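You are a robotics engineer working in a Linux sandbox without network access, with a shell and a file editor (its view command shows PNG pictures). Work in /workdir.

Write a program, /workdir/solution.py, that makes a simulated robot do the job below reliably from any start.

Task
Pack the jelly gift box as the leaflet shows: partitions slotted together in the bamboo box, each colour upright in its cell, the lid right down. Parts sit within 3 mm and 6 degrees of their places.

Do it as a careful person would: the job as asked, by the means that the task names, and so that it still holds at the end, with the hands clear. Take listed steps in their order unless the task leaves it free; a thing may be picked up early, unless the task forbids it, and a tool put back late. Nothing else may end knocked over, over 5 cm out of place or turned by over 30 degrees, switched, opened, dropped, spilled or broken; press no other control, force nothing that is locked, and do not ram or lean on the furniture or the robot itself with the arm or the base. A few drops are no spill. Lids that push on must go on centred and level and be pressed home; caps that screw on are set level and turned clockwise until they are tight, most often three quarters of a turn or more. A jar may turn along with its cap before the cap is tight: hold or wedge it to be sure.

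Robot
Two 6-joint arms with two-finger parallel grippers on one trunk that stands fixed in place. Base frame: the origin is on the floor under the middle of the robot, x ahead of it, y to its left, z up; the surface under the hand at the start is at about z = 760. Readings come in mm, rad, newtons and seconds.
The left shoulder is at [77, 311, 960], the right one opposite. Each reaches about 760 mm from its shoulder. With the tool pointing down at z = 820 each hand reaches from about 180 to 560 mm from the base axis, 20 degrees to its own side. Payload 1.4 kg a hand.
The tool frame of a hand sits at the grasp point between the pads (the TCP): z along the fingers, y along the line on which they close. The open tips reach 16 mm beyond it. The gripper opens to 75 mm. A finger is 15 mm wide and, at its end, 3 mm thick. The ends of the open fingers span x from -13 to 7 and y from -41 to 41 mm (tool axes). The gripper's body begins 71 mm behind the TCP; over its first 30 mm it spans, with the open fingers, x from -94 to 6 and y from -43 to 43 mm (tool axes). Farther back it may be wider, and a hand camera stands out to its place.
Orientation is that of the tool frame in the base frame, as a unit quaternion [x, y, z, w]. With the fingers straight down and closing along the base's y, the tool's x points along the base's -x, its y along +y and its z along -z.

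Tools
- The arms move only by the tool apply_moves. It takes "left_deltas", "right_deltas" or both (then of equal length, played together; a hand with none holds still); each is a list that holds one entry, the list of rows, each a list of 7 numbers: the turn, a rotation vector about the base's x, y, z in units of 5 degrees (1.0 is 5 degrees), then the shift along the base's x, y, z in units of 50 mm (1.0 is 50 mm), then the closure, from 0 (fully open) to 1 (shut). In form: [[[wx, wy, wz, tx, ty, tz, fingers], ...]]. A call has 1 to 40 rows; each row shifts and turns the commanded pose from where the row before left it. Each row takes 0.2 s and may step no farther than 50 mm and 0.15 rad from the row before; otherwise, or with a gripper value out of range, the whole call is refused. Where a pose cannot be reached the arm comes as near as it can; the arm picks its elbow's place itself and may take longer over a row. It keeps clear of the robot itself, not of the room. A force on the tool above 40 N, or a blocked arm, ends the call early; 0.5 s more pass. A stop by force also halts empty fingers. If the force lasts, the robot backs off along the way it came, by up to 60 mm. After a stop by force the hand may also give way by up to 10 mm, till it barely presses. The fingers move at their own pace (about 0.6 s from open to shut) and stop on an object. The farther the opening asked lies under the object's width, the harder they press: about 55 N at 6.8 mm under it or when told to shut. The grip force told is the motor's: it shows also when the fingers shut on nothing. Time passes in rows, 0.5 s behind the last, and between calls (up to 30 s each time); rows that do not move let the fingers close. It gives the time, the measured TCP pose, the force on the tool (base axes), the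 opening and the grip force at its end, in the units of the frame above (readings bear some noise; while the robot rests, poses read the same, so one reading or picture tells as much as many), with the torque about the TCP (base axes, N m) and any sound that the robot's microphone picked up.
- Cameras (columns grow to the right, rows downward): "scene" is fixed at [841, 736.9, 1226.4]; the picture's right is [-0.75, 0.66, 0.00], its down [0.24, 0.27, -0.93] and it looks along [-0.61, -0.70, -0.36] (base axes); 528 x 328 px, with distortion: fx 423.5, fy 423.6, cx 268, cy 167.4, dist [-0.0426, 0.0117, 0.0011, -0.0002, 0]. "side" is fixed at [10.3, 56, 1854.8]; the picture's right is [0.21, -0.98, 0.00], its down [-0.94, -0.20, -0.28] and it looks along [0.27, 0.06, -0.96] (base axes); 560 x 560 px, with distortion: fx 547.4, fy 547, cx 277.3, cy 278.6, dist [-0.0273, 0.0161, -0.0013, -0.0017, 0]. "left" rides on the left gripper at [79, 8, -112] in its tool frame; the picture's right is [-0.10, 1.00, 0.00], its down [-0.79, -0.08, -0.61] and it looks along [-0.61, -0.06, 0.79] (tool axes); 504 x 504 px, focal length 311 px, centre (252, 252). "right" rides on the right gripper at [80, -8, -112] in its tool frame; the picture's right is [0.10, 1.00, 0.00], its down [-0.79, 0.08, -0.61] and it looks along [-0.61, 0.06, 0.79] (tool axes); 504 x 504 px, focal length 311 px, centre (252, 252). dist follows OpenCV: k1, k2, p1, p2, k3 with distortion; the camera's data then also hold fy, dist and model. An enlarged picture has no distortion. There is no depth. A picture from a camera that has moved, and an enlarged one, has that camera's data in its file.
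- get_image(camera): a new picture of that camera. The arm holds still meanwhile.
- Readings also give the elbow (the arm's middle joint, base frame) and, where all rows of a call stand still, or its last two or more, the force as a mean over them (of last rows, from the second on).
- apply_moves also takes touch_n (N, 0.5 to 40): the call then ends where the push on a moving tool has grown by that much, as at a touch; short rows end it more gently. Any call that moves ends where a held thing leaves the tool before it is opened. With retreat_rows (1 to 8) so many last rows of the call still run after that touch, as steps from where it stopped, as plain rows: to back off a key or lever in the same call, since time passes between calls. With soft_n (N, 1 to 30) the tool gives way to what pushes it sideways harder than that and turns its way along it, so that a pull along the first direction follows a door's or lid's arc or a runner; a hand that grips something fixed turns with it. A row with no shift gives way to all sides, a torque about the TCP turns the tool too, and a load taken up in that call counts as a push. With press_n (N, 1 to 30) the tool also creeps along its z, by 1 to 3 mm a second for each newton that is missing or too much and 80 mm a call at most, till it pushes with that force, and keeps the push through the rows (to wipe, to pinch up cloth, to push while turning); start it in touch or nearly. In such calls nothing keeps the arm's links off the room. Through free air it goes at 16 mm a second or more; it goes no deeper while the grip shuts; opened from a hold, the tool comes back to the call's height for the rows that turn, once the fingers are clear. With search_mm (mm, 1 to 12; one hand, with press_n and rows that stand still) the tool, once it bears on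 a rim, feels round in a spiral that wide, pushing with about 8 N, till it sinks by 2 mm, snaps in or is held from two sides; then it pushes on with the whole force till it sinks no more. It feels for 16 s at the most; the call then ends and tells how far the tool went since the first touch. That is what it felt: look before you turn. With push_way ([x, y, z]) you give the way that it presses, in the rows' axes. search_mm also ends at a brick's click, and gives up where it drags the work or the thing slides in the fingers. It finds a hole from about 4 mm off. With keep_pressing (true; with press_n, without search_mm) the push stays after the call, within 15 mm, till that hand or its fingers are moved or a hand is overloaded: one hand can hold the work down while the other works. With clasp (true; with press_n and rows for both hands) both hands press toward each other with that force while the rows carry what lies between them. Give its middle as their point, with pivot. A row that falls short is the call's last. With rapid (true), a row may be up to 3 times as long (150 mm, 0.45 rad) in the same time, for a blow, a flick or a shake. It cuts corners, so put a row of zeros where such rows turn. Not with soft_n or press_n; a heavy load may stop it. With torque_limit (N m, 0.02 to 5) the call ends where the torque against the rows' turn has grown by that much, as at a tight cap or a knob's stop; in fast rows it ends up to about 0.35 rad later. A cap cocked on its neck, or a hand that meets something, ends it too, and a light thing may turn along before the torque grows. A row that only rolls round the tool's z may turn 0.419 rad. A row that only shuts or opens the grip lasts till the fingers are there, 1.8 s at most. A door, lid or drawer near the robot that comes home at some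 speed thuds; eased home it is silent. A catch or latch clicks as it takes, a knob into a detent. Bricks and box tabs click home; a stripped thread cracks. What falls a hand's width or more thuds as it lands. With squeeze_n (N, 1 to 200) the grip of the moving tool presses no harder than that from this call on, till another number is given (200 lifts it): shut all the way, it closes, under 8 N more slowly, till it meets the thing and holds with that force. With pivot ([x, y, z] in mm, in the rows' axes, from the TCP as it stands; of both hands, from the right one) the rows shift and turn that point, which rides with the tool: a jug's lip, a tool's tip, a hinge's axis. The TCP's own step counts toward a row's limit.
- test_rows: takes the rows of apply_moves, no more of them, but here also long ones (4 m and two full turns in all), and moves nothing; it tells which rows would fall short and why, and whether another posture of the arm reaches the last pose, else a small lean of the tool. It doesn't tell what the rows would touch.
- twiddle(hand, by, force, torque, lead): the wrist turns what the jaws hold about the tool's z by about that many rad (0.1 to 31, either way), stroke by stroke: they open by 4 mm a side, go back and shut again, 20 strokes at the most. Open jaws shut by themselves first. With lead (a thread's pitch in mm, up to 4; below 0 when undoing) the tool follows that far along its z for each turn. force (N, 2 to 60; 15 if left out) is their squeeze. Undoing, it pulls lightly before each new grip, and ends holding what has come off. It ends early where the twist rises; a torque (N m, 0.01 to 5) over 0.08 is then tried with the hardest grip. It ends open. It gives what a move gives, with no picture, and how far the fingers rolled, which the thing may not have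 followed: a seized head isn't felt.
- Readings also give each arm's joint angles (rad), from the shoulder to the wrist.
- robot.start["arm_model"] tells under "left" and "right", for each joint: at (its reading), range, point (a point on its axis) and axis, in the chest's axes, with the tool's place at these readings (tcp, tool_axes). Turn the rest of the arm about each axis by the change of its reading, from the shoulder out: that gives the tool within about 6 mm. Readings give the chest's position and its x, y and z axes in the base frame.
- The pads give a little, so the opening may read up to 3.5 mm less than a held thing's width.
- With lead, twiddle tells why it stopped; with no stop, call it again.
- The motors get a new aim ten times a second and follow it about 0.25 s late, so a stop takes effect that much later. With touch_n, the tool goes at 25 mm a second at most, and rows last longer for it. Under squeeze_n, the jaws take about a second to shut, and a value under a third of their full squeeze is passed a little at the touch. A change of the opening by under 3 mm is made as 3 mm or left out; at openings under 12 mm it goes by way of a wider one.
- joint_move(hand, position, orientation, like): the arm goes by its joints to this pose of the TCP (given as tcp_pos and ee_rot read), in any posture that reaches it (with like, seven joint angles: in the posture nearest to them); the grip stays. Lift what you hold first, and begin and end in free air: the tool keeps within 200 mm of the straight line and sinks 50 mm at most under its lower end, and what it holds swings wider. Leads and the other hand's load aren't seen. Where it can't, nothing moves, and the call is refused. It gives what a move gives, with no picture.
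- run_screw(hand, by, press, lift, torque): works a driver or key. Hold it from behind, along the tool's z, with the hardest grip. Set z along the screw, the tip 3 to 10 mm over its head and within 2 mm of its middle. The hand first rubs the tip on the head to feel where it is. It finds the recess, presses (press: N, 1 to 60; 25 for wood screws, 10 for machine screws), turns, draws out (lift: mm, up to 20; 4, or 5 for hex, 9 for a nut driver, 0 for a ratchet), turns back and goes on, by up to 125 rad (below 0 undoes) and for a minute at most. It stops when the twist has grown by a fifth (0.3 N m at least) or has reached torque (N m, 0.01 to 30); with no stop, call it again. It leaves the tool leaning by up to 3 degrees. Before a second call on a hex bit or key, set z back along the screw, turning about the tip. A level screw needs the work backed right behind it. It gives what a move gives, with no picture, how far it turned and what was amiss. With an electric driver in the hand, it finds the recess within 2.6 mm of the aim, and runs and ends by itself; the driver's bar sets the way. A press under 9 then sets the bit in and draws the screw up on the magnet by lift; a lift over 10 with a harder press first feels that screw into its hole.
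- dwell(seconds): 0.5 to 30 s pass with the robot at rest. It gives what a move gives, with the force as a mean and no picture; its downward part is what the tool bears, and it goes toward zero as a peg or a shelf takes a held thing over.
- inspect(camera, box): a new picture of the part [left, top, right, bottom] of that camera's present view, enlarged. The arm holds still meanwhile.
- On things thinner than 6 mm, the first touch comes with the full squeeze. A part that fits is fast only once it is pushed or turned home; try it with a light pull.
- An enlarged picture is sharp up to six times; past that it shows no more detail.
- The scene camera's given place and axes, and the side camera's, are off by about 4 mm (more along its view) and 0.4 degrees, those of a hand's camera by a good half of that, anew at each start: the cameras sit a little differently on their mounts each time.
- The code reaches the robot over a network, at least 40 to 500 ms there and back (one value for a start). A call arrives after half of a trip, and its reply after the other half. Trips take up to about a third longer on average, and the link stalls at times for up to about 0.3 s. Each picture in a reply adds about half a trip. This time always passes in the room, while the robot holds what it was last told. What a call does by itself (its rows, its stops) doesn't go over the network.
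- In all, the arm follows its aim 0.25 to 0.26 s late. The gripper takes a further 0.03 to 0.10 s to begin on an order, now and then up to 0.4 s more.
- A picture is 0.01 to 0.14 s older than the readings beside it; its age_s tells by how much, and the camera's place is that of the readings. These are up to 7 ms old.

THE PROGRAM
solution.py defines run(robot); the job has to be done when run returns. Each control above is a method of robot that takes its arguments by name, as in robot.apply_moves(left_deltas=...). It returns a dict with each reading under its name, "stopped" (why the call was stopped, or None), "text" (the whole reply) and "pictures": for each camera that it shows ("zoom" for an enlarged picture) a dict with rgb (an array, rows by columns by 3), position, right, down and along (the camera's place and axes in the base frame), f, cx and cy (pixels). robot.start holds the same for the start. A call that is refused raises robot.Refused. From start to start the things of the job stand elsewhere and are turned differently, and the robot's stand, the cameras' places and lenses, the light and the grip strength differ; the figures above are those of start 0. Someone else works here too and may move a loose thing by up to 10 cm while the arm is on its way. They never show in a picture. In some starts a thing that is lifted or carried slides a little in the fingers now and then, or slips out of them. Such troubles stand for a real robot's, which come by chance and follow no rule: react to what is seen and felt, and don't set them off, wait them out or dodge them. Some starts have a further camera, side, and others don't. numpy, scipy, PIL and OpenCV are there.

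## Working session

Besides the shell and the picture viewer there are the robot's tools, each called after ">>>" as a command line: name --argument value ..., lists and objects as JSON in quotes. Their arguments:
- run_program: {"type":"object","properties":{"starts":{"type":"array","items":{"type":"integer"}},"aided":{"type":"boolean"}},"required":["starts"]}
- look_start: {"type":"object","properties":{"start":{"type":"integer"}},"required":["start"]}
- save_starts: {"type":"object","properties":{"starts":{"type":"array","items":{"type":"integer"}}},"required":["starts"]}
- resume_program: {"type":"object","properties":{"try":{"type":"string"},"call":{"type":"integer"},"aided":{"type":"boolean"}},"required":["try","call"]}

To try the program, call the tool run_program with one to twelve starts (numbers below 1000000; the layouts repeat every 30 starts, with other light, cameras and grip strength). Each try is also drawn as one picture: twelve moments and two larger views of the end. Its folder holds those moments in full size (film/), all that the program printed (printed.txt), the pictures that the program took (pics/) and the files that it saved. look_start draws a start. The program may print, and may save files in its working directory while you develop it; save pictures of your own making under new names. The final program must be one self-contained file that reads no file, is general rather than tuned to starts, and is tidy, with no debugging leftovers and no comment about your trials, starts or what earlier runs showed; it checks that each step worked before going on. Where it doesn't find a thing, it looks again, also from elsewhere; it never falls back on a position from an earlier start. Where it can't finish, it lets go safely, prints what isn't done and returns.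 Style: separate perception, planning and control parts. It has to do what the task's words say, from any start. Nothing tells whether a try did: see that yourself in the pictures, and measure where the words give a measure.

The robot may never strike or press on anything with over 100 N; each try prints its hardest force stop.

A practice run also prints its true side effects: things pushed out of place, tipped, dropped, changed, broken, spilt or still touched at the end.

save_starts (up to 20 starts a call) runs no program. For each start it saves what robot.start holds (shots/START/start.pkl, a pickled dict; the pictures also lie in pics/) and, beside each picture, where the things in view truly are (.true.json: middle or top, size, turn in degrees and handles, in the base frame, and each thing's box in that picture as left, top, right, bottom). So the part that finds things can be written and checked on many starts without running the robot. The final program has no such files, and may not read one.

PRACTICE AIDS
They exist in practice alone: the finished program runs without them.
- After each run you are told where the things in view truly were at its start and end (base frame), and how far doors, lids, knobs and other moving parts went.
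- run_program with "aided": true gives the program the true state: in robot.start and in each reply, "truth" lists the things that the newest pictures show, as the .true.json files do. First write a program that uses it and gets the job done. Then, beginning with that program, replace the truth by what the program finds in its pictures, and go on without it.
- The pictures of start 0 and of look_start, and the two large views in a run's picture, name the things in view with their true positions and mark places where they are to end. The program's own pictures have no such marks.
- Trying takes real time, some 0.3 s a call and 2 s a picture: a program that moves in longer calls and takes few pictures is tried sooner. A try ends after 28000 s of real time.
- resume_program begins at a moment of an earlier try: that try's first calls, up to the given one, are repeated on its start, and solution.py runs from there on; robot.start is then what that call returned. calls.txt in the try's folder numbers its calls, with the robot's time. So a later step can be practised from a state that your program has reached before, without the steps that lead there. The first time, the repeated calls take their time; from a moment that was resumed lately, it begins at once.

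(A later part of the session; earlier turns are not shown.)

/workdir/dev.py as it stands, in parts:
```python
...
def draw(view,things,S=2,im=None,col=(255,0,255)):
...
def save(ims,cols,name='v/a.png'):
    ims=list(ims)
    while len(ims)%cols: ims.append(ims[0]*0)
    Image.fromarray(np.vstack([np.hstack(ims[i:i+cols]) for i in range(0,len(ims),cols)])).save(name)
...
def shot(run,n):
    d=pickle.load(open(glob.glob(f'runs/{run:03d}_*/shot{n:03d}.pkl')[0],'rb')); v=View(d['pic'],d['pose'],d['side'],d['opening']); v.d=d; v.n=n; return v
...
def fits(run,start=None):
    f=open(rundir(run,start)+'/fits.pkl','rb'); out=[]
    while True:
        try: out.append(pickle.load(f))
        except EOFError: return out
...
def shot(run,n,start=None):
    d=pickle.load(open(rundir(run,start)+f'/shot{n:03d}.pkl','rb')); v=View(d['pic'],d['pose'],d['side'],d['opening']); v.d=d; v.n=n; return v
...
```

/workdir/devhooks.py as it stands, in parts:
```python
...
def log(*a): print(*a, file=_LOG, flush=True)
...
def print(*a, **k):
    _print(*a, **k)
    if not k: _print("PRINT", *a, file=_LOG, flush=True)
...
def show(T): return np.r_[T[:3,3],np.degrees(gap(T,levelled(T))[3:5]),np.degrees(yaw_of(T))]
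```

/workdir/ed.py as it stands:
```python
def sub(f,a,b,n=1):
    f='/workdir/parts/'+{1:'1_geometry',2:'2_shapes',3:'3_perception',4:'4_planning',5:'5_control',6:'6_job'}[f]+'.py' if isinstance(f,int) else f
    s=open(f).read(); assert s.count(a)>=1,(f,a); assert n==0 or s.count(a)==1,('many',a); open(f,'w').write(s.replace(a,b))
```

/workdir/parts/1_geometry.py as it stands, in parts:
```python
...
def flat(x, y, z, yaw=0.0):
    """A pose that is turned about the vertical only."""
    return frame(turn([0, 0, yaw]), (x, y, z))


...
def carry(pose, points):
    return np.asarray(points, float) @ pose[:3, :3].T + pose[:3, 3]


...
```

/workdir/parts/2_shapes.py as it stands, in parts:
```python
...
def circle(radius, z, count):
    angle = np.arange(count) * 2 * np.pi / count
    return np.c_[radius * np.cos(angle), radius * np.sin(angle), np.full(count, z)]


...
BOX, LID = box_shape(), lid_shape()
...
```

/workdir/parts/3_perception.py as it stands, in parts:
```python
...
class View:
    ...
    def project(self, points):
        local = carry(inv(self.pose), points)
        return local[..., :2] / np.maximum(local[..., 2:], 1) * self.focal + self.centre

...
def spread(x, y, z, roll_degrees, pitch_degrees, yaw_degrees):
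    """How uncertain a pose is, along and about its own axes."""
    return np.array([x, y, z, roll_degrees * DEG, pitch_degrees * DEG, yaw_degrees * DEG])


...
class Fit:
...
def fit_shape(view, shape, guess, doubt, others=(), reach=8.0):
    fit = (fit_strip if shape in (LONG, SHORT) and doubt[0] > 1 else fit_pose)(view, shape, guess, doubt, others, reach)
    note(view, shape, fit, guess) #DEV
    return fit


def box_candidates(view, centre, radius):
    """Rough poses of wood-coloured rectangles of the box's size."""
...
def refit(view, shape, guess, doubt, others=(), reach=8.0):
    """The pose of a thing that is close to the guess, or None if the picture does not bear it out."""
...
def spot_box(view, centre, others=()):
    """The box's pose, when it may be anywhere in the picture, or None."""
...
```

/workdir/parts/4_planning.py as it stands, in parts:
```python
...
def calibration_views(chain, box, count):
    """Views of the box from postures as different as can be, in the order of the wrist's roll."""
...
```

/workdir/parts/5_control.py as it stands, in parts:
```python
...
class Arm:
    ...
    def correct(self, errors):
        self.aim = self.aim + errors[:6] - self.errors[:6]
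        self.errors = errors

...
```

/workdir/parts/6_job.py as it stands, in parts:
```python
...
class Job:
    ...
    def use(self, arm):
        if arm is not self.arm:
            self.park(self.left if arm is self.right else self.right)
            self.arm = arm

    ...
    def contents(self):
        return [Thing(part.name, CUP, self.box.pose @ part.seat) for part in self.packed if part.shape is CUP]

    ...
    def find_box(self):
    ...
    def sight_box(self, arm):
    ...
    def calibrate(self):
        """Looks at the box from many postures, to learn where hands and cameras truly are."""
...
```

```bash
cd /workdir && cat devhooks.py rep.py sh.py dev.py t5.py; ls runs | tail -30; ls
```

```text
import pickle, sys
np.set_printoptions(precision=1, suppress=True, linewidth=200)
SHOTS = []
_LOG = open("log.txt", "w")
NAMES = {SHINY_CUP: "SHINY_CUP", BOX: "BOX", CUP: "CUP", LID: "LID", LONG: "LONG", SHORT: "SHORT"}
TRUE = {SHINY_CUP: "jelly cup", BOX: "bamboo box", CUP: "jelly cup", LID: "clear lid", LONG: "long partition", SHORT: "short partition"}
def log(*a): print(*a, file=_LOG, flush=True)
_print = print
def print(*a, **k):
    _print(*a, **k)
    if not k: _print("PRINT", *a, file=_LOG, flush=True)
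def keep(view, arm, reply):
    view.n = len(SHOTS)
    SHOTS.append(1)
    pic = reply["pictures"][arm.side]
    view.truth = reply.get("truth")
    pickle.dump(dict(pic=pic, pose=view.pose, side=arm.side, opening=arm.opening, tool=arm.pose, truth=reply.get("truth"),
                     time=reply.get("time_s"), errors=arm.errors), open("shot%03d.pkl" % view.n, "wb"))
def note(view, shape, fit, guess):
    pickle.dump((view.n, NAMES.get(shape,"BOX"), fit.pose, guess, fit.support, fit.count), open("fits.pkl", "ab"))
    c = carry(fit.pose, [0, 0, shape.corners[:, 2].max() / 2]); tr = ""
    T = [t for t in view.truth or [] if t["name"].endswith(TRUE.get(shape,"bamboo box"))]
    if T:
        t = min(T, key=lambda t: norm(c - t["centre"])); tr = "err %s yaw %s tilt %s" % (c - t["centre"], t["yaw"], t["tilt"])
    if fit.support > .6 or sys._getframe(2).f_code.co_name != "spot": log("    #%d %s" % (view.n, NAMES.get(shape,"BOX")), show(fit.pose), "%.2f %d" % (fit.support, fit.count), tr, ["%.2f" % e for e in fit.ends] or "")
def show(T): return np.r_[T[:3,3],np.degrees(gap(T,levelled(T))[3:5]),np.degrees(yaw_of(T))]
# rep.py run : one line per part, and the true result
import sys,glob,re,pickle,numpy as np
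for d in sorted(glob.glob(f'/workdir/runs/{int(sys.argv[1]):03d}_start*'),key=lambda d:int(d.split('start')[1])):
    try: L=open(d+'/log.txt').read()
    except FileNotFoundError: continue
    o=[]
    for l in L.splitlines():
        if l.startswith('calibrated'): o.append('cal'+l.split()[1]+l.split()[2]+':'+l.split()[-1])
        elif l.startswith('====='): w=l.split(); o.append('|'+w[1][:3]+(w[-1] if w[-1]!='0' else ''))
        elif l.startswith('seated'): w=l.split(); o.append(w[1]+'/'+w[2])
        elif l.startswith('PRINT'): o.append('<'+l[6:].replace('Trying again: ','').replace('the ','').replace('partition ','')[:60]+'>')
        elif l.startswith(('board shift','box pinched','SHORT','EVENT')): o.append('['+l+']')
        elif l.startswith('held moved'):
            v=np.array(re.findall(r'-?[\d.]+',l),float)
            if np.abs(v[:3]).max()>2 or np.abs(v[3:]).max()>2: o.append('(slid %s)'%v)
    print(d.split('_')[-1],len(glob.glob(d+'/shot*')),'pics',' '.join(o))
    # things that jumped between pictures
    last={}; ev=[]
    for f in sorted(glob.glob(d+'/shot*.pkl')):
        T=pickle.load(open(f,'rb'))['truth'] or []
        for t in T:
            if t['name'] in('jelly cup','short partition'):
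                if t['tilt']>15 and ('tilt',t['name']) not in last: last['tilt',t['name']]=1; ev.append(f"#{f[-7:-4]} {t['name']} tilt {t['tilt']} at {t['centre']}")
                continue
            c=np.array(t['centre']); p=last.get(t['name'])
            if p is not None and np.linalg.norm(c[:2]-p[:2])>6 and abs(c[2]-p[2])<5 and c[2]<805: ev.append(f"#{f[-7:-4]} {t['name']} {c-p}")
            last[t['name']]=c
    if ev: print('     moved:','; '.join(ev))
# sh.py run[:start] cols scale shots...   draws shots with their fits
from dev import *
r=[int(x) for x in sys.argv[1].split(':')]+[None]; cols=int(sys.argv[2]); S=float(sys.argv[3]); F=fits(r[0],r[1]); ims=[]
for a in sys.argv[4:]:
    raw=a.endswith('r'); n=int(a.rstrip('r')); v=shot(r[0],n,r[1]); im=draw(v,[],S)
    if not raw:
        for f in F:
            if f[0]==n: draw(v,[(globals()[f[1]],f[2])],S,im,(0,255,0) if f[4]>.65 else (255,0,255))
    im=np.ascontiguousarray(im[:int(380*S)]); cv2.putText(im,str(n),(5,18),0,.6,(255,255,0),2); ims.append(im)
save(ims,cols)
import glob,pickle,json,sys,time
from PIL import Image
for _f in sorted(glob.glob('/workdir/parts/[0-9]*.py')): exec(compile(open(_f).read(),_f,'exec'))
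np.set_printoptions(precision=2,suppress=True,linewidth=200)
def campose(p): return frame(Rotation.from_matrix(np.c_[p['right'],p['down'],p['along']]).as_matrix(),p['position'])
def toolpose(r,h): return frame(Rotation.from_quat(r[h+'_ee_rot']).as_matrix(),r[h+'_tcp_pos'])
def draw(view,things,S=2,im=None,col=(255,0,255)):
    if im is None:
        im=view.rgb.copy(); im[view.masked]=im[view.masked]*.7+40
        im=cv2.resize(im.astype(np.uint8),None,fx=S,fy=S,interpolation=cv2.INTER_CUBIC)
    for sh,T in things:
        P=sh.points[~sh.hides(carry(inv(T),view.pose[:3,3]),sh.points)]
        for u in (view.project(carry(T,P))+.5)*S-.5:
            if 0<=u[0]<im.shape[1]-1 and 0<=u[1]<im.shape[0]-1: cv2.circle(im,(int(round(u[0])),int(round(u[1]))),1 if S>2 else 0,col,-1)
    return im
def save(ims,cols,name='v/a.png'):
    ims=list(ims)
    while len(ims)%cols: ims.append(ims[0]*0)
    Image.fromarray(np.vstack([np.hstack(ims[i:i+cols]) for i in range(0,len(ims),cols)])).save(name)
def show(T): return np.r_[T[:3,3],np.degrees(gap(T,levelled(T))[3:5]),np.degrees(yaw_of(T))]
def shot(run,n):
    d=pickle.load(open(glob.glob(f'runs/{run:03d}_*/shot{n:03d}.pkl')[0],'rb')); v=View(d['pic'],d['pose'],d['side'],d['opening']); v.d=d; v.n=n; return v
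def truth(v,name): return [flat(*t['centre'][:2],t['foot_top_z'][0],t['yaw']*DEG) for t in v.d['truth'] if t['name']==name]
def crop(v,things,point,half=40,S=6):
    im=draw(v,things,S); u=((v.project(np.array(point,float))+.5)*S).astype(int); h=half*S
    im=np.pad(im,((h,h),(h,h),(0,0))); u=np.clip(u,0,504*S); return im[u[1]:u[1]+2*h,u[0]:u[0]+2*h]
def face(v,T,xs,zs,y,S,axis='xz',step=2):
    x,z=np.meshgrid(np.arange(xs[0],xs[1],1/S),np.arange(zs[1],zs[0],-1/S))
    P={'xz':[x,x*0+y,z],'xy':[x,z,x*0+y],'yz':[x*0+y,x,z]}[axis]
    im=np.clip(sample(v.rgb,v.project(carry(T,np.dstack(P))),cv2.INTER_CUBIC),0,255).astype(np.uint8).copy()
    for a in range(-130,130,step):
        for b in range(-70,70,step): cv2.circle(im,(int((a-xs[0])*S),int((zs[1]-b)*S)),1 if a%10==0 and b%10==0 else 0,(255,255,0),-1)
    return im
def note(*a): pass
def log(*a): print(*a)
def fits(run,start=None):
    f=open(rundir(run,start)+'/fits.pkl','rb'); out=[]
    while True:
        try: out.append(pickle.load(f))
        except EOFError: return out
def rundir(run,start=None): return glob.glob(f'/workdir/runs/{run:03d}_start{"*" if start is None else start}')[0]
def shot(run,n,start=None):
    d=pickle.load(open(rundir(run,start)+f'/shot{n:03d}.pkl','rb')); v=View(d['pic'],d['pose'],d['side'],d['opening']); v.d=d; v.n=n; return v
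def multi(items,cols,S=1.2,h=380):
    ims=[]
    for run,st,n in items:
        v=shot(run,n,st); im=draw(v,[],S)
        for f in fits(run,st):
            if f[0]==n and f[4]>.3: draw(v,[(globals()[f[1]],f[2])],S,im,(0,255,0) if f[4]>.65 else (255,0,255))
        im=np.ascontiguousarray(im[:int(h*S)]); cv2.putText(im,'%d:%d'%(st,n),(5,18),0,.6,(255,255,0),2); ims.append(im)
    save(ims,cols)
from t2 import *
for S in range(20):
    st=pickle.load(open(f'shots/{S}/start.pkl','rb')); L,R=A(st,'left'),A(st,'right'); T=things(S)
    g=lambda n:[flat(*t['centre'][:2],t['foot_top_z'][0],t['yaw']*DEG) for t in T if t['name']==n]
    box=g('bamboo box')[0]; box=flat(*box[:3,3],wrap(yaw_of(box)+np.pi/2,np.pi)-np.pi/2); near=near_place(g('long partition')[0]); cups=g('jelly cup')
    PL=packing_list(); arms=lambda p:[L,R] if p.shape is CUP else [R,L]
    handy=all(at_ease(arms(p)[0],p.shape,box@p.seat) for p in PL); pull=not handy and norm(near[:2,3]-box[:2,3])>45
    if pull: box=near
    o=[]; t0=time.time()
    for i,p in enumerate(PL):
        places={LONG:g('long partition'),SHORT:g('short partition'),LID:g('clear lid'),CUP:cups[(i-4)%8:][:1]}[p.shape]
        tr=plan_route(arms(p),p,places,box,[q.seat for q in PL[:i:-1] if q.shape is p.shape is CUP])
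        o.append('none' if tr is None else tr.arm.side[0]+'%d'%round(np.degrees(np.arccos(-tr.grip[2,2])))+('' if tr.stop is p.seat else '*'))
    print(S,'pull' if pull else '    ',box[:2,3].round(),' '.join(o),'%.1fs'%(time.time()-t0))
023_start7
024_start7
025_start7
026_start7
027_start1
027_start10
027_start11
027_start12
027_start13
027_start16
027_start18
027_start19
027_start2
027_start4
027_start7
027_start9
028_start13
029_start10
029_start11
029_start14
029_start16
029_start18
029_start2
030_start2
031_start11
031_start15
031_start16
031_start17
031_start2
031_start35
an1.py
an2.py
an3.py
an4.py
an5.py
an6.py
an7.py
an8.py
an9.py
arm0.py
body.pkl
build.py
dev.py
devhooks.py
e1.py
e2.py
e3.py
ed.py
exp2.py
exp3.py
exp4.py
fit7.pkl
g1.py
g2.py
g3.py
kin.py
m.py
mont.py
p1.py
p2.py
p3.py
parts
parts_022
parts_027
pics
reach.py
rep.py
runs
s1.py
s2.py
s3.py
s4.py
s5.py
s6.py
s7.py
sh.py
shots
solution.py
start0
t1.py
t2.py
t3.py
t4.py
t5.py
t6.py
t7.py
v
vis0.py
```

```bash
cd /workdir && cat runs/031_start15/log.txt | tail -60; cat runs/031_start15/printed.txt | tail -30; cat runs/031_start2/log.txt
```

```text
===== red cup 0
    #149 BOX [382.5  76.3 759.8   0.1  -0.1 -87.8] 0.91 156 err [-2.5 10.3  0.3] yaw -90.0 tilt 0 
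    #149 CUP [411.9   0.1 764.7  -0.   -0.  -87.8] 1.00 60 err [-0.1 12.1 -0.3] yaw 127.0 tilt 0 
seated 0.9 0.1 [-0.7  0.4 -0.  -0.  -0.1  0. ]
===== purple cup 0
    #150 BOX [382.   76.2 760.4   0.    0.1 -87.8] 0.93 193 err [-3.  10.2  0.9] yaw -90.0 tilt 0 
    #150 CUP [359.3  -2.2 765.4  -0.1   0.1 -87.8] 1.00 60 err [0.4 9.8 0.4] yaw 170.0 tilt 0 
seated 0.7 0.1 [-0.6  0.3  0.   0.  -0.2 -0. ]
===== green cup 0
    #151 BOX [382.3  76.9 760.    0.1   0.1 -87.7] 0.96 238 err [-2.6 10.9  0.5] yaw -90.0 tilt 0 
    #151 CUP [409.3  52.8 764.8   0.2   0.3 -87.7] 1.00 60 err [-1.7 12.7 -0.2] yaw 131.0 tilt 0 
seated 0.8 0.1 [-0.8 -0.1 -0.1 -0.1  0.  -0. ]
===== orange cup 0
    #152 BOX [382.1  77.  760.3  -0.1   0.2 -87.8] 0.92 253 err [-2.9 11.   0.8] yaw -90.0 tilt 0 
    #152 CUP [357.9  51.6 765.3  -0.1   0.3 -87.8] 1.00 60 err [-2.  10.6  0.3] yaw -144.0 tilt 0 
seated 1.8 0.1 [-1.6  0.8 -0.1 -0.1  0.  -0. ]
===== orange cup 0
    #153 BOX [382.2  77.  760.2   0.2   0.1 -87.7] 0.98 308 err [-2.7 11.   0.7] yaw -90.0 tilt 0 
    #153 CUP [407.2 104.4 765.1   0.2   0.3 -87.7] 1.00 60 err [-3.7 12.3  0.1] yaw 66.0 tilt 0 
seated 0.4 0.2 [-0.4  0.  -0.1 -0.2  0.1 -0. ]
===== green cup 0
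    #154 BOX [382.1  77.6 759.9   0.    0.2 -87.7] 0.93 279 err [-2.8 11.6  0.4] yaw -90.0 tilt 0 
    #154 CUP [355.2 102.9 764.9   0.1   0.3 -87.7] 1.00 60 err [-3.7 10.8 -0.1] yaw 111.0 tilt 0 
seated 0.4 0.1 [-0.4  0.1 -0.1 -0.1  0.1 -0. ]
===== purple cup 0
    #155 BOX [382.5  78.1 759.6   0.2   0.1 -87.7] 0.98 347 err [-2.5 12.1  0.1] yaw -90.0 tilt 0 
    #155 CUP [404.4 158.3 764.7   0.3   0.4 -87.7] 1.00 60 err [-6.5 13.2 -0.3] yaw -160.0 tilt 0 
seated 1.5 0.3 [-1.2 -0.9 -0.2 -0.3  0.1 -0. ]
===== red cup 0
    #156 BOX [382.4  78.5 759.5   0.1   0.1 -87.7] 0.96 267 err [-2.5 12.4 -0. ] yaw -90.0 tilt 0 
    #156 CUP [352.6 156.4 764.6   0.1   0.3 -87.7] 1.00 60 err [-6.3 11.4 -0.4] yaw -56.0 tilt 0 
seated 1.3 0.1 [-1.1 -0.6 -0.1 -0.1 -0.   0. ]
===== lid 0
    #157 LID [ 587.9 -238.1  763.2   -0.6    0.7   -5. ] 0.80 63 err [ 7.3 16.2 -2.3] yaw -7.0 tilt 0 
    #158 LID [ 588.1 -238.6  761.4   -0.7    0.7   -5. ] 0.77 60 err [ 7.5 15.8 -4.1] yaw -7.0 tilt 0 
stroke 1.0 [ 0.9 -0.2  1.7  3.2  1.6  3.2]
at grip [-0.  -0.  -1.2] lean 0
gripped 19.6 [ 0.2 -0.3  3. ]
PRINT STOP stopped in row 4 (right hand): the held thing left the tool; the commanded pose is now the measured one time_s: 1229.0
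left_tcp_pos: [299.5, 391.7, 956.3]
left_ee_rot: [0.118, 0.99, -0.014, 0.08]
left_contact_force: [0.9, -0.3, -0.6]
left_moment: [-0.01, -0.05, 0.02]
left_gripper_width: 46.0
left_finger_force: 0.0
left_joint angles: [-0.333, -0.038, 0.0, 1.941, 1.107, 1.477, -0.565]
left_elbow: [69.1, 303.0, 1224.1]
right_tcp_pos: [577.5, -252.0, 885.5]
right_ee_rot: [0.073, 0.976, -0.031, 0.203]
right_contact_force: [-5.7, -0.7, -1.2]
right_moment: [-0.04, -0.06, 0.04]
right_gripper_width: 0.0
right_finger_force: 32.6
right_joint angles: [0.115, 0.834, 0.0, 1.031, 0.885, 1.705, 0.239]
right_elbow: [274.0, -275.1, 1137.2]
right joints allow a turn about the tool's z of: [1.745, -2.269]
chest position: [0.2, 0.2, 960.0]
chest axes: [[1.0, 0.0, 0.0], [0.0, 1.0, 0.0], [0.0, 0.0, 1.0]]
stopped in row 4 (right hand): the held thing left the tool; the commanded pose is now the measured one
PRINT Trying again: the right arm stopped: stopped in row 4 (right hand): the held thing left the tool; the commanded pose is now the measured one
  File "solution.py", line 1032, in follow
    self._play(rows)
    ~~~~~~~~~~^^^^^^
  File "solution.py", line 1018, in _play
    raise Trouble("the %s arm stopped: %s" % (self.side, reply["stopped"]))
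<run_path>.Trouble: the right arm stopped: stopped in row 4 (right hand): the held thing left the tool; the commanded pose is now the measured one

During handling of the above exception, another exception occurred:

Traceback (most recent call last):
  File "solution.py", line 1519, in run
    job.run()
    ~~~~~~~^^
  File "solution.py", line 1509, in run
    self.pack(part)
    ~~~~~~~~~^^^^^^
  File "solution.py", line 1492, in pack
    self.back_off()
    ~~~~~~~~~~~~~^^
  File "solution.py", line 1473, in back_off
    self.check_hold()
    ~~~~~~~~~~~~~~~^^
  File "solution.py", line 1341, in check_hold
    part, self.load, self.load.stop = self.load, None, None
                     ^^^^^^^^^^^^^^
AttributeError: 'NoneType' object has no attribute 'stop' and no __dict__ for setting new attributes
    #0 BOX [ 415.3 -102.1  759.8    0.9   -4.   -85.8] 1.00 132 err [20.3  8.6  0.2] yaw -90.0 tilt 0 
    #1 BOX [408.3 -97.3 766.2   0.2  -5.2 -86.5] 0.97 151 err [13.1 13.7  6.6] yaw -90.0 tilt 0 
    #2 BOX [ 408.4 -110.4  752.6   -1.5   -5.8  -86.7] 0.98 183 err [13.   0.9 -7. ] yaw -90.0 tilt 0 
    #3 BOX [407.6 -96.7 762.4   0.8  -2.8 -85.9] 1.00 202 err [12.9 14.1  2.9] yaw -90.0 tilt 0 
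    #4 BOX [ 404.9 -108.6  753.1   -0.2   -3.9  -85.8] 1.00 248 err [ 9.9  2.5 -6.4] yaw -90.0 tilt 0 
    #5 BOX [398.8 -94.4 767.6   0.6  -1.8 -86.6] 0.87 200 err [ 4.3 16.4  8. ] yaw -90.0 tilt 0 
    #6 BOX [ 401.1 -104.6  762.6   -0.5   -3.8  -86.5] 1.00 152 err [6.2 6.5 3. ] yaw -90.0 tilt 0 
    #7 BOX [ 394.6 -119.1  761.6    0.4   -0.7  -86.7] 0.97 241 err [ 0.4 -8.2  2.1] yaw -90.0 tilt 0 
    #8 BOX [ 390.8 -129.1  768.5   -3.1   -2.1  -85.6] 1.00 152 err [ -3.7 -17.3   9. ] yaw -90.0 tilt 0 
    #9 BOX [ 398.1 -122.9  770.7   -1.5   -0.3  -85.8] 0.92 239 err [  4.1 -11.5  11.2] yaw -90.0 tilt 0 
    #10 BOX [ 404.7 -143.   772.2   -2.3   -5.3  -84.5] 0.69 151 err [  9.4 -31.5  12.7] yaw -90.0 tilt 0 
    #11 BOX [ 403.  -125.1  764.    -0.8   -1.9  -85.7] 1.00 216 err [  8.5 -13.9   4.4] yaw -90.0 tilt 0 
    #12 BOX [ 402.9 -128.5  772.4   -2.6   -2.6  -85.5] 0.99 204 err [  8.3 -16.9  12.8] yaw -90.0 tilt 0 
calibrated 6 6 [ 382.3 -109.2  759.     0.     0.   -89.9] 5.10
    #13 BOX [ 410.8 -102.9  760.7   -0.3   -3.9  -86. ] 1.00 208 err [15.8  8.1  1.1] yaw -90.0 tilt 0 
    #14 BOX [408.2 -96.3 766.5   0.2  -5.1 -86.4] 0.99 156 err [13.  14.7  6.9] yaw -90.0 tilt 0 
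    #15 BOX [ 408.3 -110.2  753.    -1.4   -5.7  -86.7] 0.97 185 err [12.9  1.2 -6.5] yaw -90.0 tilt 0 
    #16 BOX [407.4 -96.3 762.5   0.7  -2.8 -85.9] 1.00 204 err [12.7 14.6  3. ] yaw -90.0 tilt 0 
    #17 BOX [ 404.9 -108.3  753.3   -0.2   -4.   -85.8] 1.00 248 err [ 9.9  2.8 -6.3] yaw -90.0 tilt 0 
    #18 BOX [398.4 -93.8 767.8   0.7  -1.9 -86.6] 0.92 211 err [ 3.9 17.1  8.3] yaw -90.0 tilt 0 
    #19 BOX [ 400.6 -104.   763.    -0.4   -3.8  -86.5] 1.00 155 err [5.8 7.1 3.4] yaw -90.0 tilt 0 
    #20 BOX [ 394.4 -119.1  761.4    0.3   -0.5  -86.7] 0.98 243 err [ 0.3 -8.1  1.9] yaw -90.0 tilt 0 
    #21 BOX [ 390.3 -128.7  769.1   -3.    -2.1  -85.6] 1.00 152 err [ -4.2 -17.    9.6] yaw -90.0 tilt 0 
    #22 BOX [ 398.  -124.2  770.7   -1.3   -0.5  -85.8] 0.91 237 err [  3.9 -12.9  11.1] yaw -90.0 tilt 0 
    #23 BOX [ 404.4 -142.5  772.    -2.3   -5.1  -84.5] 0.69 154 err [  9.2 -31.   12.4] yaw -90.0 tilt 0 
    #24 BOX [ 403.  -125.   764.4   -0.8   -1.9  -85.7] 1.00 236 err [  8.6 -13.8   4.9] yaw -90.0 tilt 0 
    #25 BOX [ 402.7 -128.6  772.2   -2.7   -2.7  -85.6] 0.99 217 err [  8.1 -17.   12.7] yaw -90.0 tilt 0 
calibrated 6 6 [ 382.  -109.6  759.     0.     0.   -89.9] 4.85
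    #26 BOX [ 410.8 -102.3  761.    -0.2   -3.8  -86. ] 1.00 212 err [15.9  8.8  1.5] yaw -90.0 tilt 0 
    #27 BOX [408.3 -96.2 766.9   0.2  -5.1 -86.5] 0.96 152 err [13.1 14.7  7.3] yaw -90.0 tilt 0 
    #28 BOX [ 408.7 -110.1  752.9   -1.4   -5.7  -86.7] 0.97 181 err [13.3  1.2 -6.6] yaw -90.0 tilt 0 
    #29 BOX [407.  -96.4 762.6   0.6  -2.7 -85.9] 1.00 203 err [12.4 14.4  3.1] yaw -90.0 tilt 0 
    #30 BOX [ 404.6 -108.3  753.2   -0.2   -3.9  -85.8] 1.00 248 err [ 9.7  2.7 -6.3] yaw -90.0 tilt 0 
    #31 BOX [398.6 -93.8 767.6   0.6  -1.8 -86.6] 0.81 187 err [ 4.1 17.1  8.1] yaw -90.0 tilt 0 
    #32 BOX [ 400.7 -104.1  763.1   -0.4   -3.8  -86.5] 1.00 157 err [5.8 7.  3.6] yaw -90.0 tilt 0 
    #33 BOX [ 394.2 -119.2  761.6    0.3   -0.5  -86.7] 0.98 240 err [ 0.  -8.2  2.1] yaw -90.0 tilt 0 
    #34 BOX [ 390.6 -128.3  768.8   -3.    -2.1  -85.6] 1.00 152 err [ -3.8 -16.6   9.3] yaw -90.0 tilt 0 
    #35 BOX [ 398.  -122.8  771.    -1.5   -0.4  -85.8] 0.92 240 err [  3.9 -11.4  11.5] yaw -90.0 tilt 0 
    #36 BOX [ 405.4 -143.5  771.    -2.7   -6.1  -85.1] 0.64 141 err [  9.9 -31.8  11.4] yaw -90.0 tilt 0 
    #37 BOX [ 402.7 -124.6  764.4   -0.7   -1.9  -85.7] 1.00 235 err [  8.3 -13.4   4.9] yaw -90.0 tilt 0 
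    #38 BOX [ 402.6 -128.4  772.4   -2.6   -2.7  -85.5] 1.00 229 err [  8.  -16.8  12.9] yaw -90.0 tilt 0 
calibrated 6 6 [ 381.7 -109.4  759.     0.     0.   -90. ] 5.50
PRINT Stopped: the looks at the box do not agree
```

```bash
cd /workdir && awk '/===== long partition 0/,/===== short partition 0/' runs/031_start15/log.txt | cut -c1-150; grep -n "calibrated\|pinched" runs/031_start15/log.txt
```

```text
===== long partition 0
    #29 LONG [ 427.4 -195.6  766.2    0.    -0.   -87.6] 1.00 84 err [3.4 9.4 0.2] yaw -90.0 tilt 0 ['0.80', '0.81']
    #30 LONG [ 426.9 -193.5  766.4    0.    -0.    92.3] 0.98 56 err [ 2.9 11.5  0.4] yaw -90.0 tilt 0 ['0.30', '0.90']
stroke 0.5 [ 0.2  0.4  0.4 -3.5 -3.1  0. ]
at grip [ 0.6 -0.   0.8] lean 0
gripped 1.8 [-0.2  0.2  1.6]
    #31 LONG [377.7  73.4 842.7  -2.2  -0.1  92.1] 0.95 21 err [-3.3 12.8  4.7] yaw -90.0 tilt 3 ['0.85']
held moved [ 1.8 -0.  -0.1 -0.  -0.   0. ]
    #31 BOX [377.   73.1 759.9  -0.1   0.  -87.6] 1.00 173 err [-4.  12.2  0.4] yaw -90.0 tilt 0 
line up 14.2 [ 0.1 -0.7 77.8  0.   2.1 -0.3]
stroke 1.6 [-0.4 -0.1  0.7  1.   3.6  7.4]
stroke 1.4 [ 0.1  1.2  0.5  3.9 -1.7  1.7]
stroke 0.7 [-0.4 -0.4 -0.3 -4.6  1.1 -1.2]
    #32 LONG [376.7  71.6 796.2  -2.3  -0.   92.5] 0.95 21 err [-4.3 13.1  4.2] yaw -90.0 tilt 3 ['0.73']
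held moved [ 0.4 -0.  -0.1 -0.  -0.  -0. ]
    #32 BOX [376.2  73.5 759.8   0.    0.  -87.6] 1.00 165 err [-4.8 12.5  0.3] yaw -90.0 tilt 0 
line up 0.9 [-1.9 -0.4 31.5  0.1  2.3  0.1]
lowered [ 0.1 -0.2 -1.2 -1.  -2.9 -2.2] [ 0.  -0.1  0.8]
lowered [  0.8   2.   -1.    6.1 -10.1  -0.8] [ -8.1 -10.3   0.2]
lowered [ 1.   0.8 -8.6 10.3 10.2 -7.9] [4.8 7.1 4.4]
PRINT Trying again: the long partition is held up
===== long partition 1
    #33 LONG [377.   70.6 838.6  -2.5  -0.   92.1] 0.95 21 err [-3.  13.   5.5] yaw -90.0 tilt 6 ['0.92']
held moved [-0.4 -0.  -0.1 -0.  -0.  -0.1]
    #33 BOX [376.8  75.6 759.9  -0.    0.1 -87.7] 1.00 191 err [-4.2 12.6  0.4] yaw -90.0 tilt 0 
line up 13.2 [-5.1  0.1 73.7  0.   2.5 -0.1]
stroke 1.9 [ 1.3  0.   2.5 -1.3 -3.7 -3. ]
stroke 0.8 [ 0.   0.5  1.1  2.9  0.6 -1.4]
    #34 LONG [376.7  73.4 795.   -2.6   0.1  92.4] 0.95 21 err [-4.2 13.9  4.9] yaw -90.0 tilt 6 ['0.90']
held moved [ 0.2 -0.  -0.1  0.  -0.  -0. ]
    #34 BOX [376.3  76.1 760.    0.1   0.  -87.7] 1.00 168 err [-4.7 13.1  0.5] yaw -90.0 tilt 0 
line up 1.5 [-2.6 -0.3 29.9  0.1  2.7  0.1]
stroke 1.8 [ 1.2  0.5  2.   5.8 -7.1  3.7]
stroke 2.8 [-0.9 -2.  -2.6 -9.9  5.6 -0.6]
stroke 1.5 [ 0.7 -0.   0.9 -1.3 -2.6 -4.9]
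stroke 1.3 [-0.8  0.5  1.   0.   4.5 -4.7]
    #35 LONG [376.5  73.8 795.2  -2.4  -0.1  92.5] 0.95 21 err [-4.5 14.2  5.2] yaw -90.0 tilt 6 ['0.87']
held moved [ 0. -0. -0.  0. -0. -0.]
    #35 BOX [376.3  76.1 759.9   0.    0.  -87.7] 1.00 166 err [-4.7 13.1  0.4] yaw -90.0 tilt 0 
line up 1.3 [-2.3 -0.1 30.3 -0.1  2.4  0.2]
stroke 1.7 [-0.   1.4  0.3  4.2 -0.3  4. ]
stroke 1.4 [-0.1 -0.9 -1.4 -7.1  2.5  1. ]
stroke 1.0 [ 0.7 -0.1  0.3  4.2 -0.2 -1.7]
stroke 2.4 [ 1.1  1.7  2.7  7.1 -3.   1.1]
    #36 LONG [374.7  72.1 793.2  -2.9   0.3  92.3] 0.95 21 err [-4.3 13.7  5.2] yaw -90.0 tilt 6 ['0.88']
held moved [-0.1  0.  -0.  -0.   0.   0. ]
    #36 BOX [376.2  75.9 759.9   0.    0.  -87.7] 1.00 170 err [-4.8 12.9  0.4] yaw -90.0 tilt 0 
line up 3.2 [-3.7  1.7 28.3  0.4  2.8 -0. ]
stroke 1.5 [-0.9 -0.8 -1.5 -5.  -3.2  1.2]
stroke 0.7 [-0.2  0.1 -1.2 -5.1  2.6 -4.3]
    #37 LONG [375.5  74.4 797.5  -2.2  -0.   92.6] 0.95 21 err [-4.5 13.8  5.5] yaw -90.0 tilt 6 ['0.90']
held moved [-0. -0. -0.  0.  0.  0.]
    #37 BOX [376.3  76.  759.9   0.    0.  -87.7] 1.00 165 err [-4.7 13.   0.4] yaw -90.0 tilt 0 
line up 1.6 [-1.6  0.9 32.6  0.1  2.2  0.3]
stroke 0.9 [ 0.4  0.4  0.5  4.1 -0.4  5.1]
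    #38 LONG [376.   73.5 795.5  -2.7   0.1  92. ] 0.95 21 err [-4.  14.   5.5] yaw -90.0 tilt 6 ['0.88']
held moved [ 0. -0.  0.  0.  0. -0.]
    #38 BOX [376.6  76.  759.9   0.   -0.  -87.7] 1.00 168 err [-4.4 13.   0.4] yaw -90.0 tilt 0 
line up 1.8 [-2.5  0.7 30.6  0.2  2.7 -0.3]
stroke 0.9 [ 0.9 -0.2 -0.7  2.5  3.5 -1. ]
stroke 1.1 [ 0.8 -0.3  0.8 -4.6 -0.7 -1.2]
stroke 0.8 [-0.8  0.4  0.1  2.6 -4.9  0.3]
PRINT Trying again: the long partition does not come to rest over its seat
===== long partition 2
    #39 LONG [375.8  73.9 840.   -2.8  -0.   92.5] 0.95 21 err [-3.2 12.5  5.9] yaw -90.0 tilt 6 ['0.90']
held moved [-0.2 -0.   0.   0.   0.   0. ]
    #39 BOX [376.9  75.8 760.6   0.    0.  -87.7] 1.00 181 err [-4.1 12.8  1.1] yaw -90.0 tilt 0 
line up 13.1 [-0.3  1.2 74.3  0.1  2.9  0.2]
stroke 1.5 [-1.   0.4 -2.3 -5.6  3.8  0.8]
stroke 2.6 [ 1.9  0.4  0.2  2.9  1.1 -4.7]
stroke 1.5 [-0.3  1.   0.9  0.1 -2.   6.4]
stroke 1.1 [ 0.4 -0.3 -0.7 -5.6  3.9 -4.8]
    #40 LONG [375.8  72.  796.   -2.5  -0.1  92.6] 0.95 21 err [-4.2 13.5  6. ] yaw -90.0 tilt 6 ['0.89']
held moved [ 0.3  0.   0.  -0.   0.   0. ]
    #40 BOX [376.4  75.8 760.3  -0.    0.  -87.7] 1.00 171 err [-4.6 12.8  0.8] yaw -90.0 tilt 0 
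line up 1.6 [-2.2  0.8 30.7  0.   2.5  0.3]
stroke 1.2 [-1.1 -0.1 -1.1 -3.2 -4.5  1.2]
stroke 0.7 [ 0.3 -0.5 -0.9  2.4  1.   1.4]
    #41 LONG [375.9  72.3 797.4  -2.6  -0.   92.3] 0.95 21 err [-4.1 13.8  5.4] yaw -90.0 tilt 6 ['0.92']
held moved [-0.1  0.  -0.1 -0.  -0.  -0. ]
    #41 BOX [376.2  75.7 760.    0.    0.  -87.7] 1.00 170 err [-4.8 12.7  0.5] yaw -90.0 tilt 0 
line up 0.9 [-1.9  0.4 32.4  0.1  2.6 -0. ]
lowered [ 0.6 -0.8 -0.1  4.   0.   0. ] [5.5 4.7 1.7]
lowered [ 1.   2.1  0.5  9.7 -5.7  1.4] [-8.3 -9.3 -0.4]
lowered [ 0.5  0.9 -6.1 16.7 14.3 -2.7] [5. 7. 3.]
PRINT Trying again: the long partition is held up
===== long partition 3
    #42 LONG [376.1  74.3 838.6  -2.7   0.1  92.3] 1.00 22 err [-3.8 12.8  6.6] yaw -90.0 tilt 7 ['0.87']
held moved [-0.1 -0.   0.   0.   0.  -0.1]
    #42 BOX [376.8  76.4 760.   -0.    0.  -87.7] 1.00 179 err [-4.2 12.4  0.5] yaw -90.0 tilt 0 
line up 12.9 [-3.6  0.8 73.6  0.2  2.6  0. ]
stroke 1.0 [ 0.3  0.1  2.7  0.2 -3.1  2.6]
stroke 0.6 [ 0.4  0.2  1.5  0.1  2.6 -0.1]
    #43 LONG [375.8  75.9 794.5  -2.6  -0.1  92.3] 1.00 22 err [-4.2 14.4  5.5] yaw -90.0 tilt 7 ['0.91']
held moved [ 0.1  0.  -0.  -0.  -0.   0. ]
    #43 BOX [376.   77.4 760.    0.    0.1 -87.6] 1.00 161 err [-5.  13.4  0.5] yaw -90.0 tilt 0 
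line up 1.8 [-2.9  0.3 29.5 -0.   2.6 -0. ]
stroke 2.7 [ 0.3 -1.4 -6.3 -5.7  1.9 -2.1]
stroke 0.9 [ 0.5  0.  -1.2 -0.1 -0.8 -2.1]
    #44 LONG [375.3  76.7 797.2  -2.4   0.1  92.8] 0.95 21 err [-3.7 13.1  4.2] yaw -90.0 tilt 4 ['0.86']
held moved [-0.   0.  -0.1 -0.  -0.   0.2]
    #44 BOX [376.4  77.4 759.8   0.    0.  -87.7] 1.00 160 err [-4.6 13.4  0.3] yaw -90.0 tilt 0 
line up 2.2 [-2.1  1.1 32.4  0.2  2.4  0.4]
stroke 1.1 [-0.2  0.4  2.4  2.2  1.1  2.7]
stroke 1.2 [-0.3  0.3  2.8 -0.7  3.9  2.7]
stroke 1.1 [-0.7 -0.   2.7  2.2 -1.6 -0.2]
stroke 2.2 [ 1.3  0.9 -0.6  6.5 -3.  -2.9]
    #45 LONG [374.3  75.8 796.4  -2.8   0.3  92.6] 0.95 21 err [-4.6 13.3  3.4] yaw -90.0 tilt 4 ['0.92']
held moved [ 0.1  0.  -0.1 -0.  -0.   0. ]
    #45 BOX [375.9  77.5 760.    0.    0.1 -87.6] 1.00 165 err [-5.  12.5  0.5] yaw -90.0 tilt 0 
line up 2.7 [-3.1  1.7 31.4  0.4  2.8  0.1]
stroke 1.2 [-0.2 -1.2  1.   0.6  0.3 -1.4]
stroke 1.0 [0.4 0.8 0.2 2.  1.7 0.1]
stroke 0.7 [ 0.  -0.5 -0.4 -5.1  3.1 -1.4]
    #46 LONG [375.6  77.2 796.4  -2.1   0.   92.6] 0.95 21 err [-4.4 13.6  3.4] yaw -90.0 tilt 3 ['0.92']
held moved [-0.2  0.  -0.1 -0.  -0.   0. ]
    #46 BOX [376.   77.6 760.2   0.1   0.1 -87.6] 1.00 159 err [-5.  12.5  0.7] yaw -90.0 tilt 0 
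line up 0.9 [-1.8  0.4 31.2  0.   2.1  0.2]
lowered [ 0.5 -0.2  1.4  3.5  2.9  6.5] [0.4 0.4 2.5]
lowered [-0.5  2.3  0.5  9.3 -2.7  6.5] [-5.8 -6.4 -1.2]
lowered [-0.4  1.4  0.4 16.5 -2.3  1.5] [ 2.1  3.5 -0.9]
lowered [-0.5  1.  -6.8  5.2 -2.  -4.3] [3.6 4.7 5.9]
    #47 BOX [378.2  78.3 760.9   0.1   0.2 -87.7] 1.00 222 err [-2.7 12.3  1.4] yaw -90.0 tilt 0 
    #47 LONG [378.2  78.3 766.1  -0.4  -0.1 -87.6] 1.00 84 err [-2.8 12.4  1.1] yaw -90.0 tilt 0 
seated 0.2 1.1 [ 0.  -0.   0.2  0.3 -0.5  0. ]
===== short partition 0
14:calibrated 6 6 [509.7  84.4 760.1   0.    0.  -84.4] 0.82
21:box pinched 6.4
35:calibrated 6 6 [378.2  73.2 759.4   0.    0.  -88. ] 1.09
```

```bash
cd /workdir && cat > u1.py <<'E'
from dev import *
ims=[]
for run,st,n in [(31,15,31),(31,15,33),(31,16,None),(31,17,None)]:
    F=fits(run,st)
    if n is None:
        n=[f[0] for f in F if f[1]=='LONG' and f[2][2,3]>830][0]
    v=shot(run,n,st); f=[f for f in F if f[0]==n and f[1]=='LONG'][-1]
    S=3; im=draw(v,[],S)
    for x in (-105.5,-56,-48,-4,4,48,56,103.5):
        for y in (-6,6):
            u=(v.project(carry(f[2],[x,y,22]))+.5)*S-.5; cv2.circle(im,(int(u[0]),int(u[1])),2,(255,0,255),-1)
    ims.append(im[:400*S,190*S:320*S]); print(n,[t for t in v.d['truth'] if t['name']=='long partition'])
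save(ims,4)
E
python u1.py
```

```text
31 [{'name': 'long partition', 'centre': [381.0, 61.0, 849.0], 'size': [211.0, 3.0, 22.0], 'yaw': -90.0, 'tilt': 3, 'foot_top_z': [833.0, 866.0]}]
33 [{'name': 'long partition', 'centre': [380.0, 58.0, 844.0], 'size': [211.0, 3.0, 22.0], 'yaw': -90.0, 'tilt': 6, 'foot_top_z': [822.0, 866.0]}]
31 [{'name': 'long partition', 'centre': [399.0, -144.0, 851.0], 'size': [211.0, 3.0, 22.0], 'yaw': 86.0, 'tilt': 3, 'foot_top_z': [835.0, 867.0]}]
31 [{'name': 'long partition', 'centre': [384.0, 49.0, 850.0], 'size': [211.0, 3.0, 22.0], 'yaw': -91.0, 'tilt': 3, 'foot_top_z': [834.0, 866.0]}]
```

View /workdir/v/a.png

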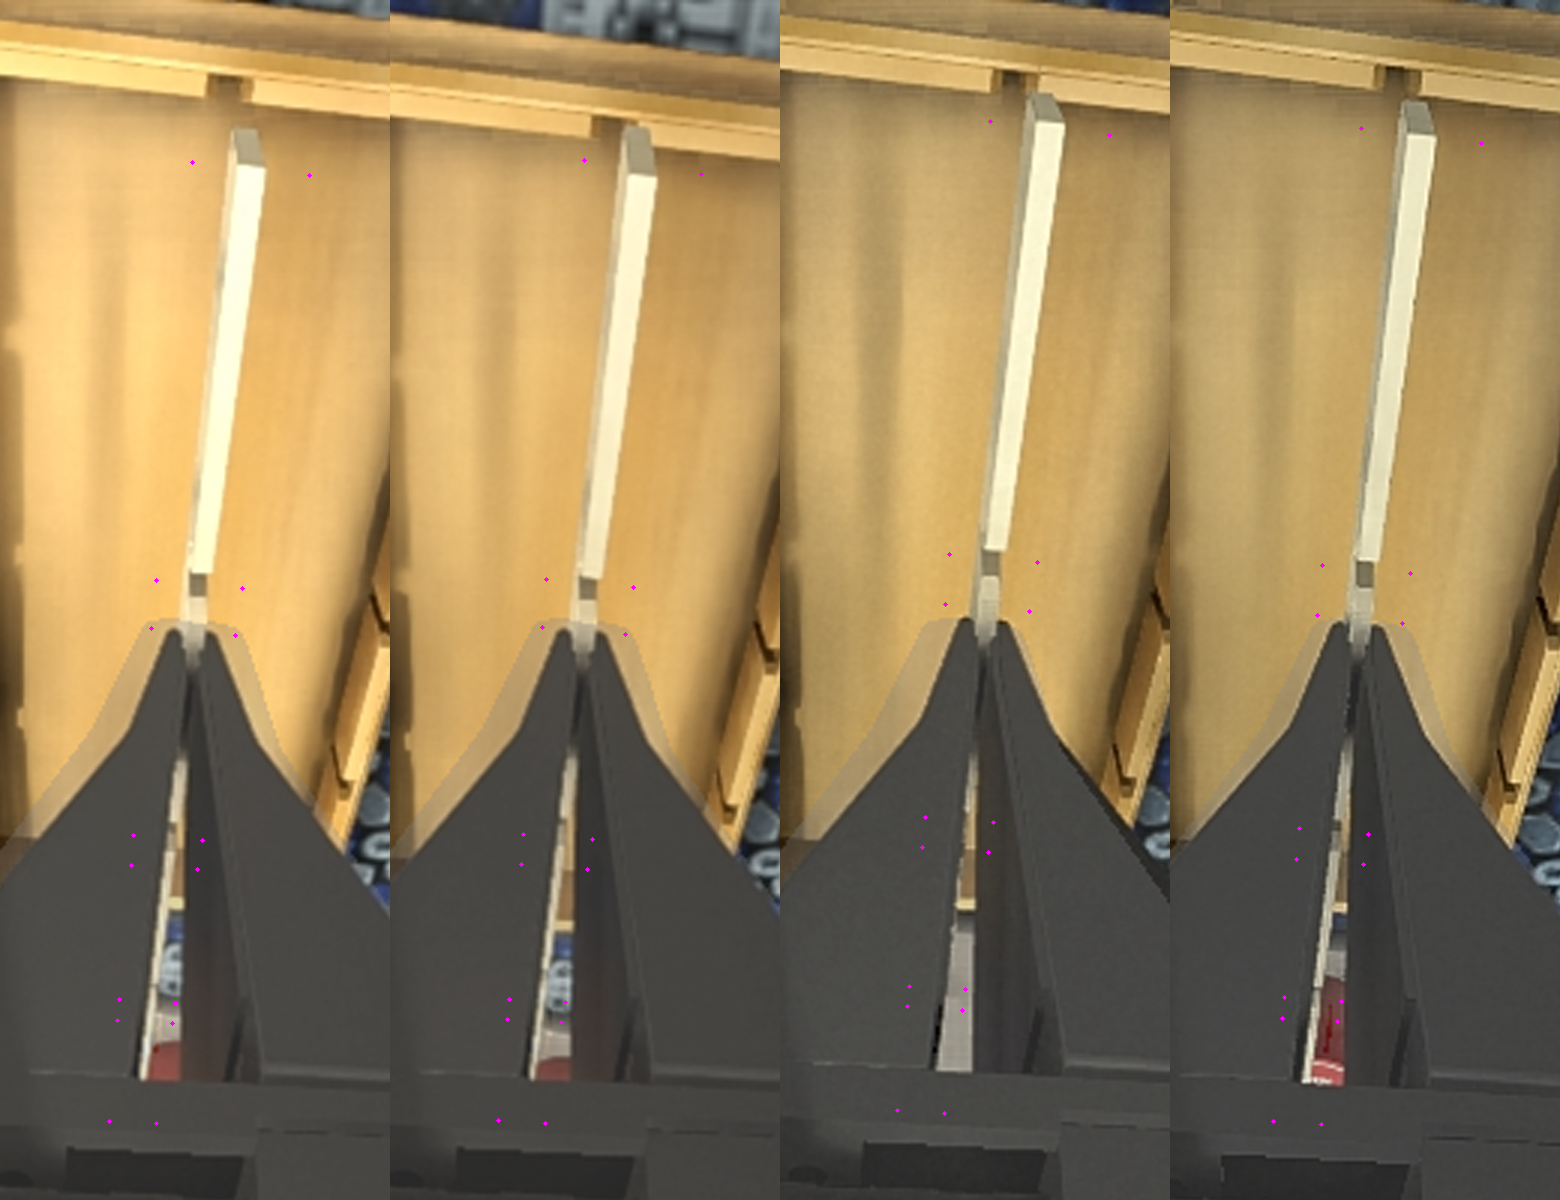

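```bash
cd /workdir && cp -r parts parts_031 && cat > e5.py <<'E'
from ed import sub
# ---- perception
sub(3,'''            return Fit(guess, 0.0, 0)
''','''            return Fit(guess, 1.0, 0)
''')
sub(3,'''        support, count = 0.25, 3
    return fit.pose if fit.support > support and fit.count > count and max(fit.ends, default=1) > 0.25 else None
''','''        support, count = 0.25, 0
    return fit.pose if fit.support > support and fit.count >= count and max(fit.ends, default=1) > 0.25 else None
''')
sub(3,"# a clear end makes up for a top face seen edge-on","# a clear end makes up for a top face that hardly shows")
sub(3,'''def spot_box(view, centre, others=()):
    """The box's pose, when it may be anywhere in the picture, or None."""
    for guess in box_candidates(view, centre, 200):
        pose = refit(view, BOX, guess, spread(20, 20, 20, 5, 5, 5), others, reach=40)
        if pose is not None:
            return pose
    return None
''','''def spot_box(view, centre, support, others=()):
    """The box's pose, when it may be anywhere in the picture, or None if no fit has that support."""
    best = Fit(None, support, 0)
    for guess in box_candidates(view, centre, 200):
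        for along in (0, -18, 18):
            fit = fit_shape(view, BOX, guess @ flat(along, 0, 0), spread(20, 20, 20, 5, 5, 5), others, reach=40)
            if fit.support > best.support and fit.count > BOX.proof[1]:
                best = fit
            if best.support > 0.9:
                return best.pose
    return best.pose
''')
sub(3,'''    A sighting is an arm, its joint readings, its slack, and the box's pose in its camera."""''',
'''    A sighting is an arm, its joint readings, its slack, and the box's pose in its camera.
    Gives the box, the errors of each arm, and how badly each sighting agrees with them."""''')
sub(3,"    return pose, of, np.sqrt(np.mean(result.fun[:6 * len(sightings)] ** 2))","    return pose, of, np.sqrt(np.mean(result.fun[:6 * len(sightings)].reshape(-1, 6) ** 2, axis=1))")
# ---- job
sub(6,"pose = view and spot_box(view, point)","pose = view and spot_box(view, point, 0.6, self.contents())")
sub(6,"seen = spot_box(view, self.box.pose[:2, 3])","seen = spot_box(view, self.box.pose[:2, 3], 0.75)")
sub(6,'''    def sight_box(self, arm):
        self.use(arm)
        sightings = []
        for pose in calibration_views(arm.chain, self.box.pose, 6):''','''    def sight_box(self, arm, count):
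        self.use(arm)
        sightings = []
        for pose in calibration_views(arm.chain, self.box.pose, count):''')
sub(6,'''        for _ in range(3):
            self.use(self.right)
            self.find_box()
            right, left = self.sight_box(self.right), self.sight_box(self.left)
            if min(len(left), len(right)) >= 4:
                pose, errors, scatter = calibrate([self.left, self.right], left + right, self.box.pose)
                log("calibrated", len(right), len(left), show(pose), "%.2f" % scatter) #DEV
                if scatter < 2.5:
                    self.box.pose = pose
                    for arm in errors:
                        arm.correct(errors[arm])
                    return
''','''        arms = [self.right, self.left]
        for count in (6, 7, 9, 11):
            self.use(self.right)
            self.find_box()
            sightings = [sighting for arm in arms for sighting in self.sight_box(arm, count)]
            while min(sum(sighting[0] is arm for sighting in sightings) for arm in arms) >= max(count - 2, 5):
                pose, errors, misses = calibrate(arms, sightings, self.box.pose)
                log("calibrated", *[sum(s[0] is arm for s in sightings) for arm in arms], show(pose), misses, "%.2f" % np.sqrt(np.mean(misses ** 2))) #DEV
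                if misses.max() < 4:
                    self.box.pose = pose
                    for arm in arms:
                        arm.correct(errors[arm])
                    return
                del sightings[misses.argmax()]
''')
sub(6,"max(count - 2, 5)","4.5 + count // 9")
E
python e5.py && sed -i 's/>= 4.5 + count \/\/ 9:/>= 5:/' parts/6_job.py && grep -n ">= 5" parts/6_job.py; grep -h "^calibrated" runs/02[7-9]*/log.txt runs/031*/log.txt | awk '{print $2,$3}' | sort | uniq -c
```

```text
113:            while min(sum(sighting[0] is arm for sighting in sightings) for arm in arms) >= 5:
      1 6 5
     41 6 6
```

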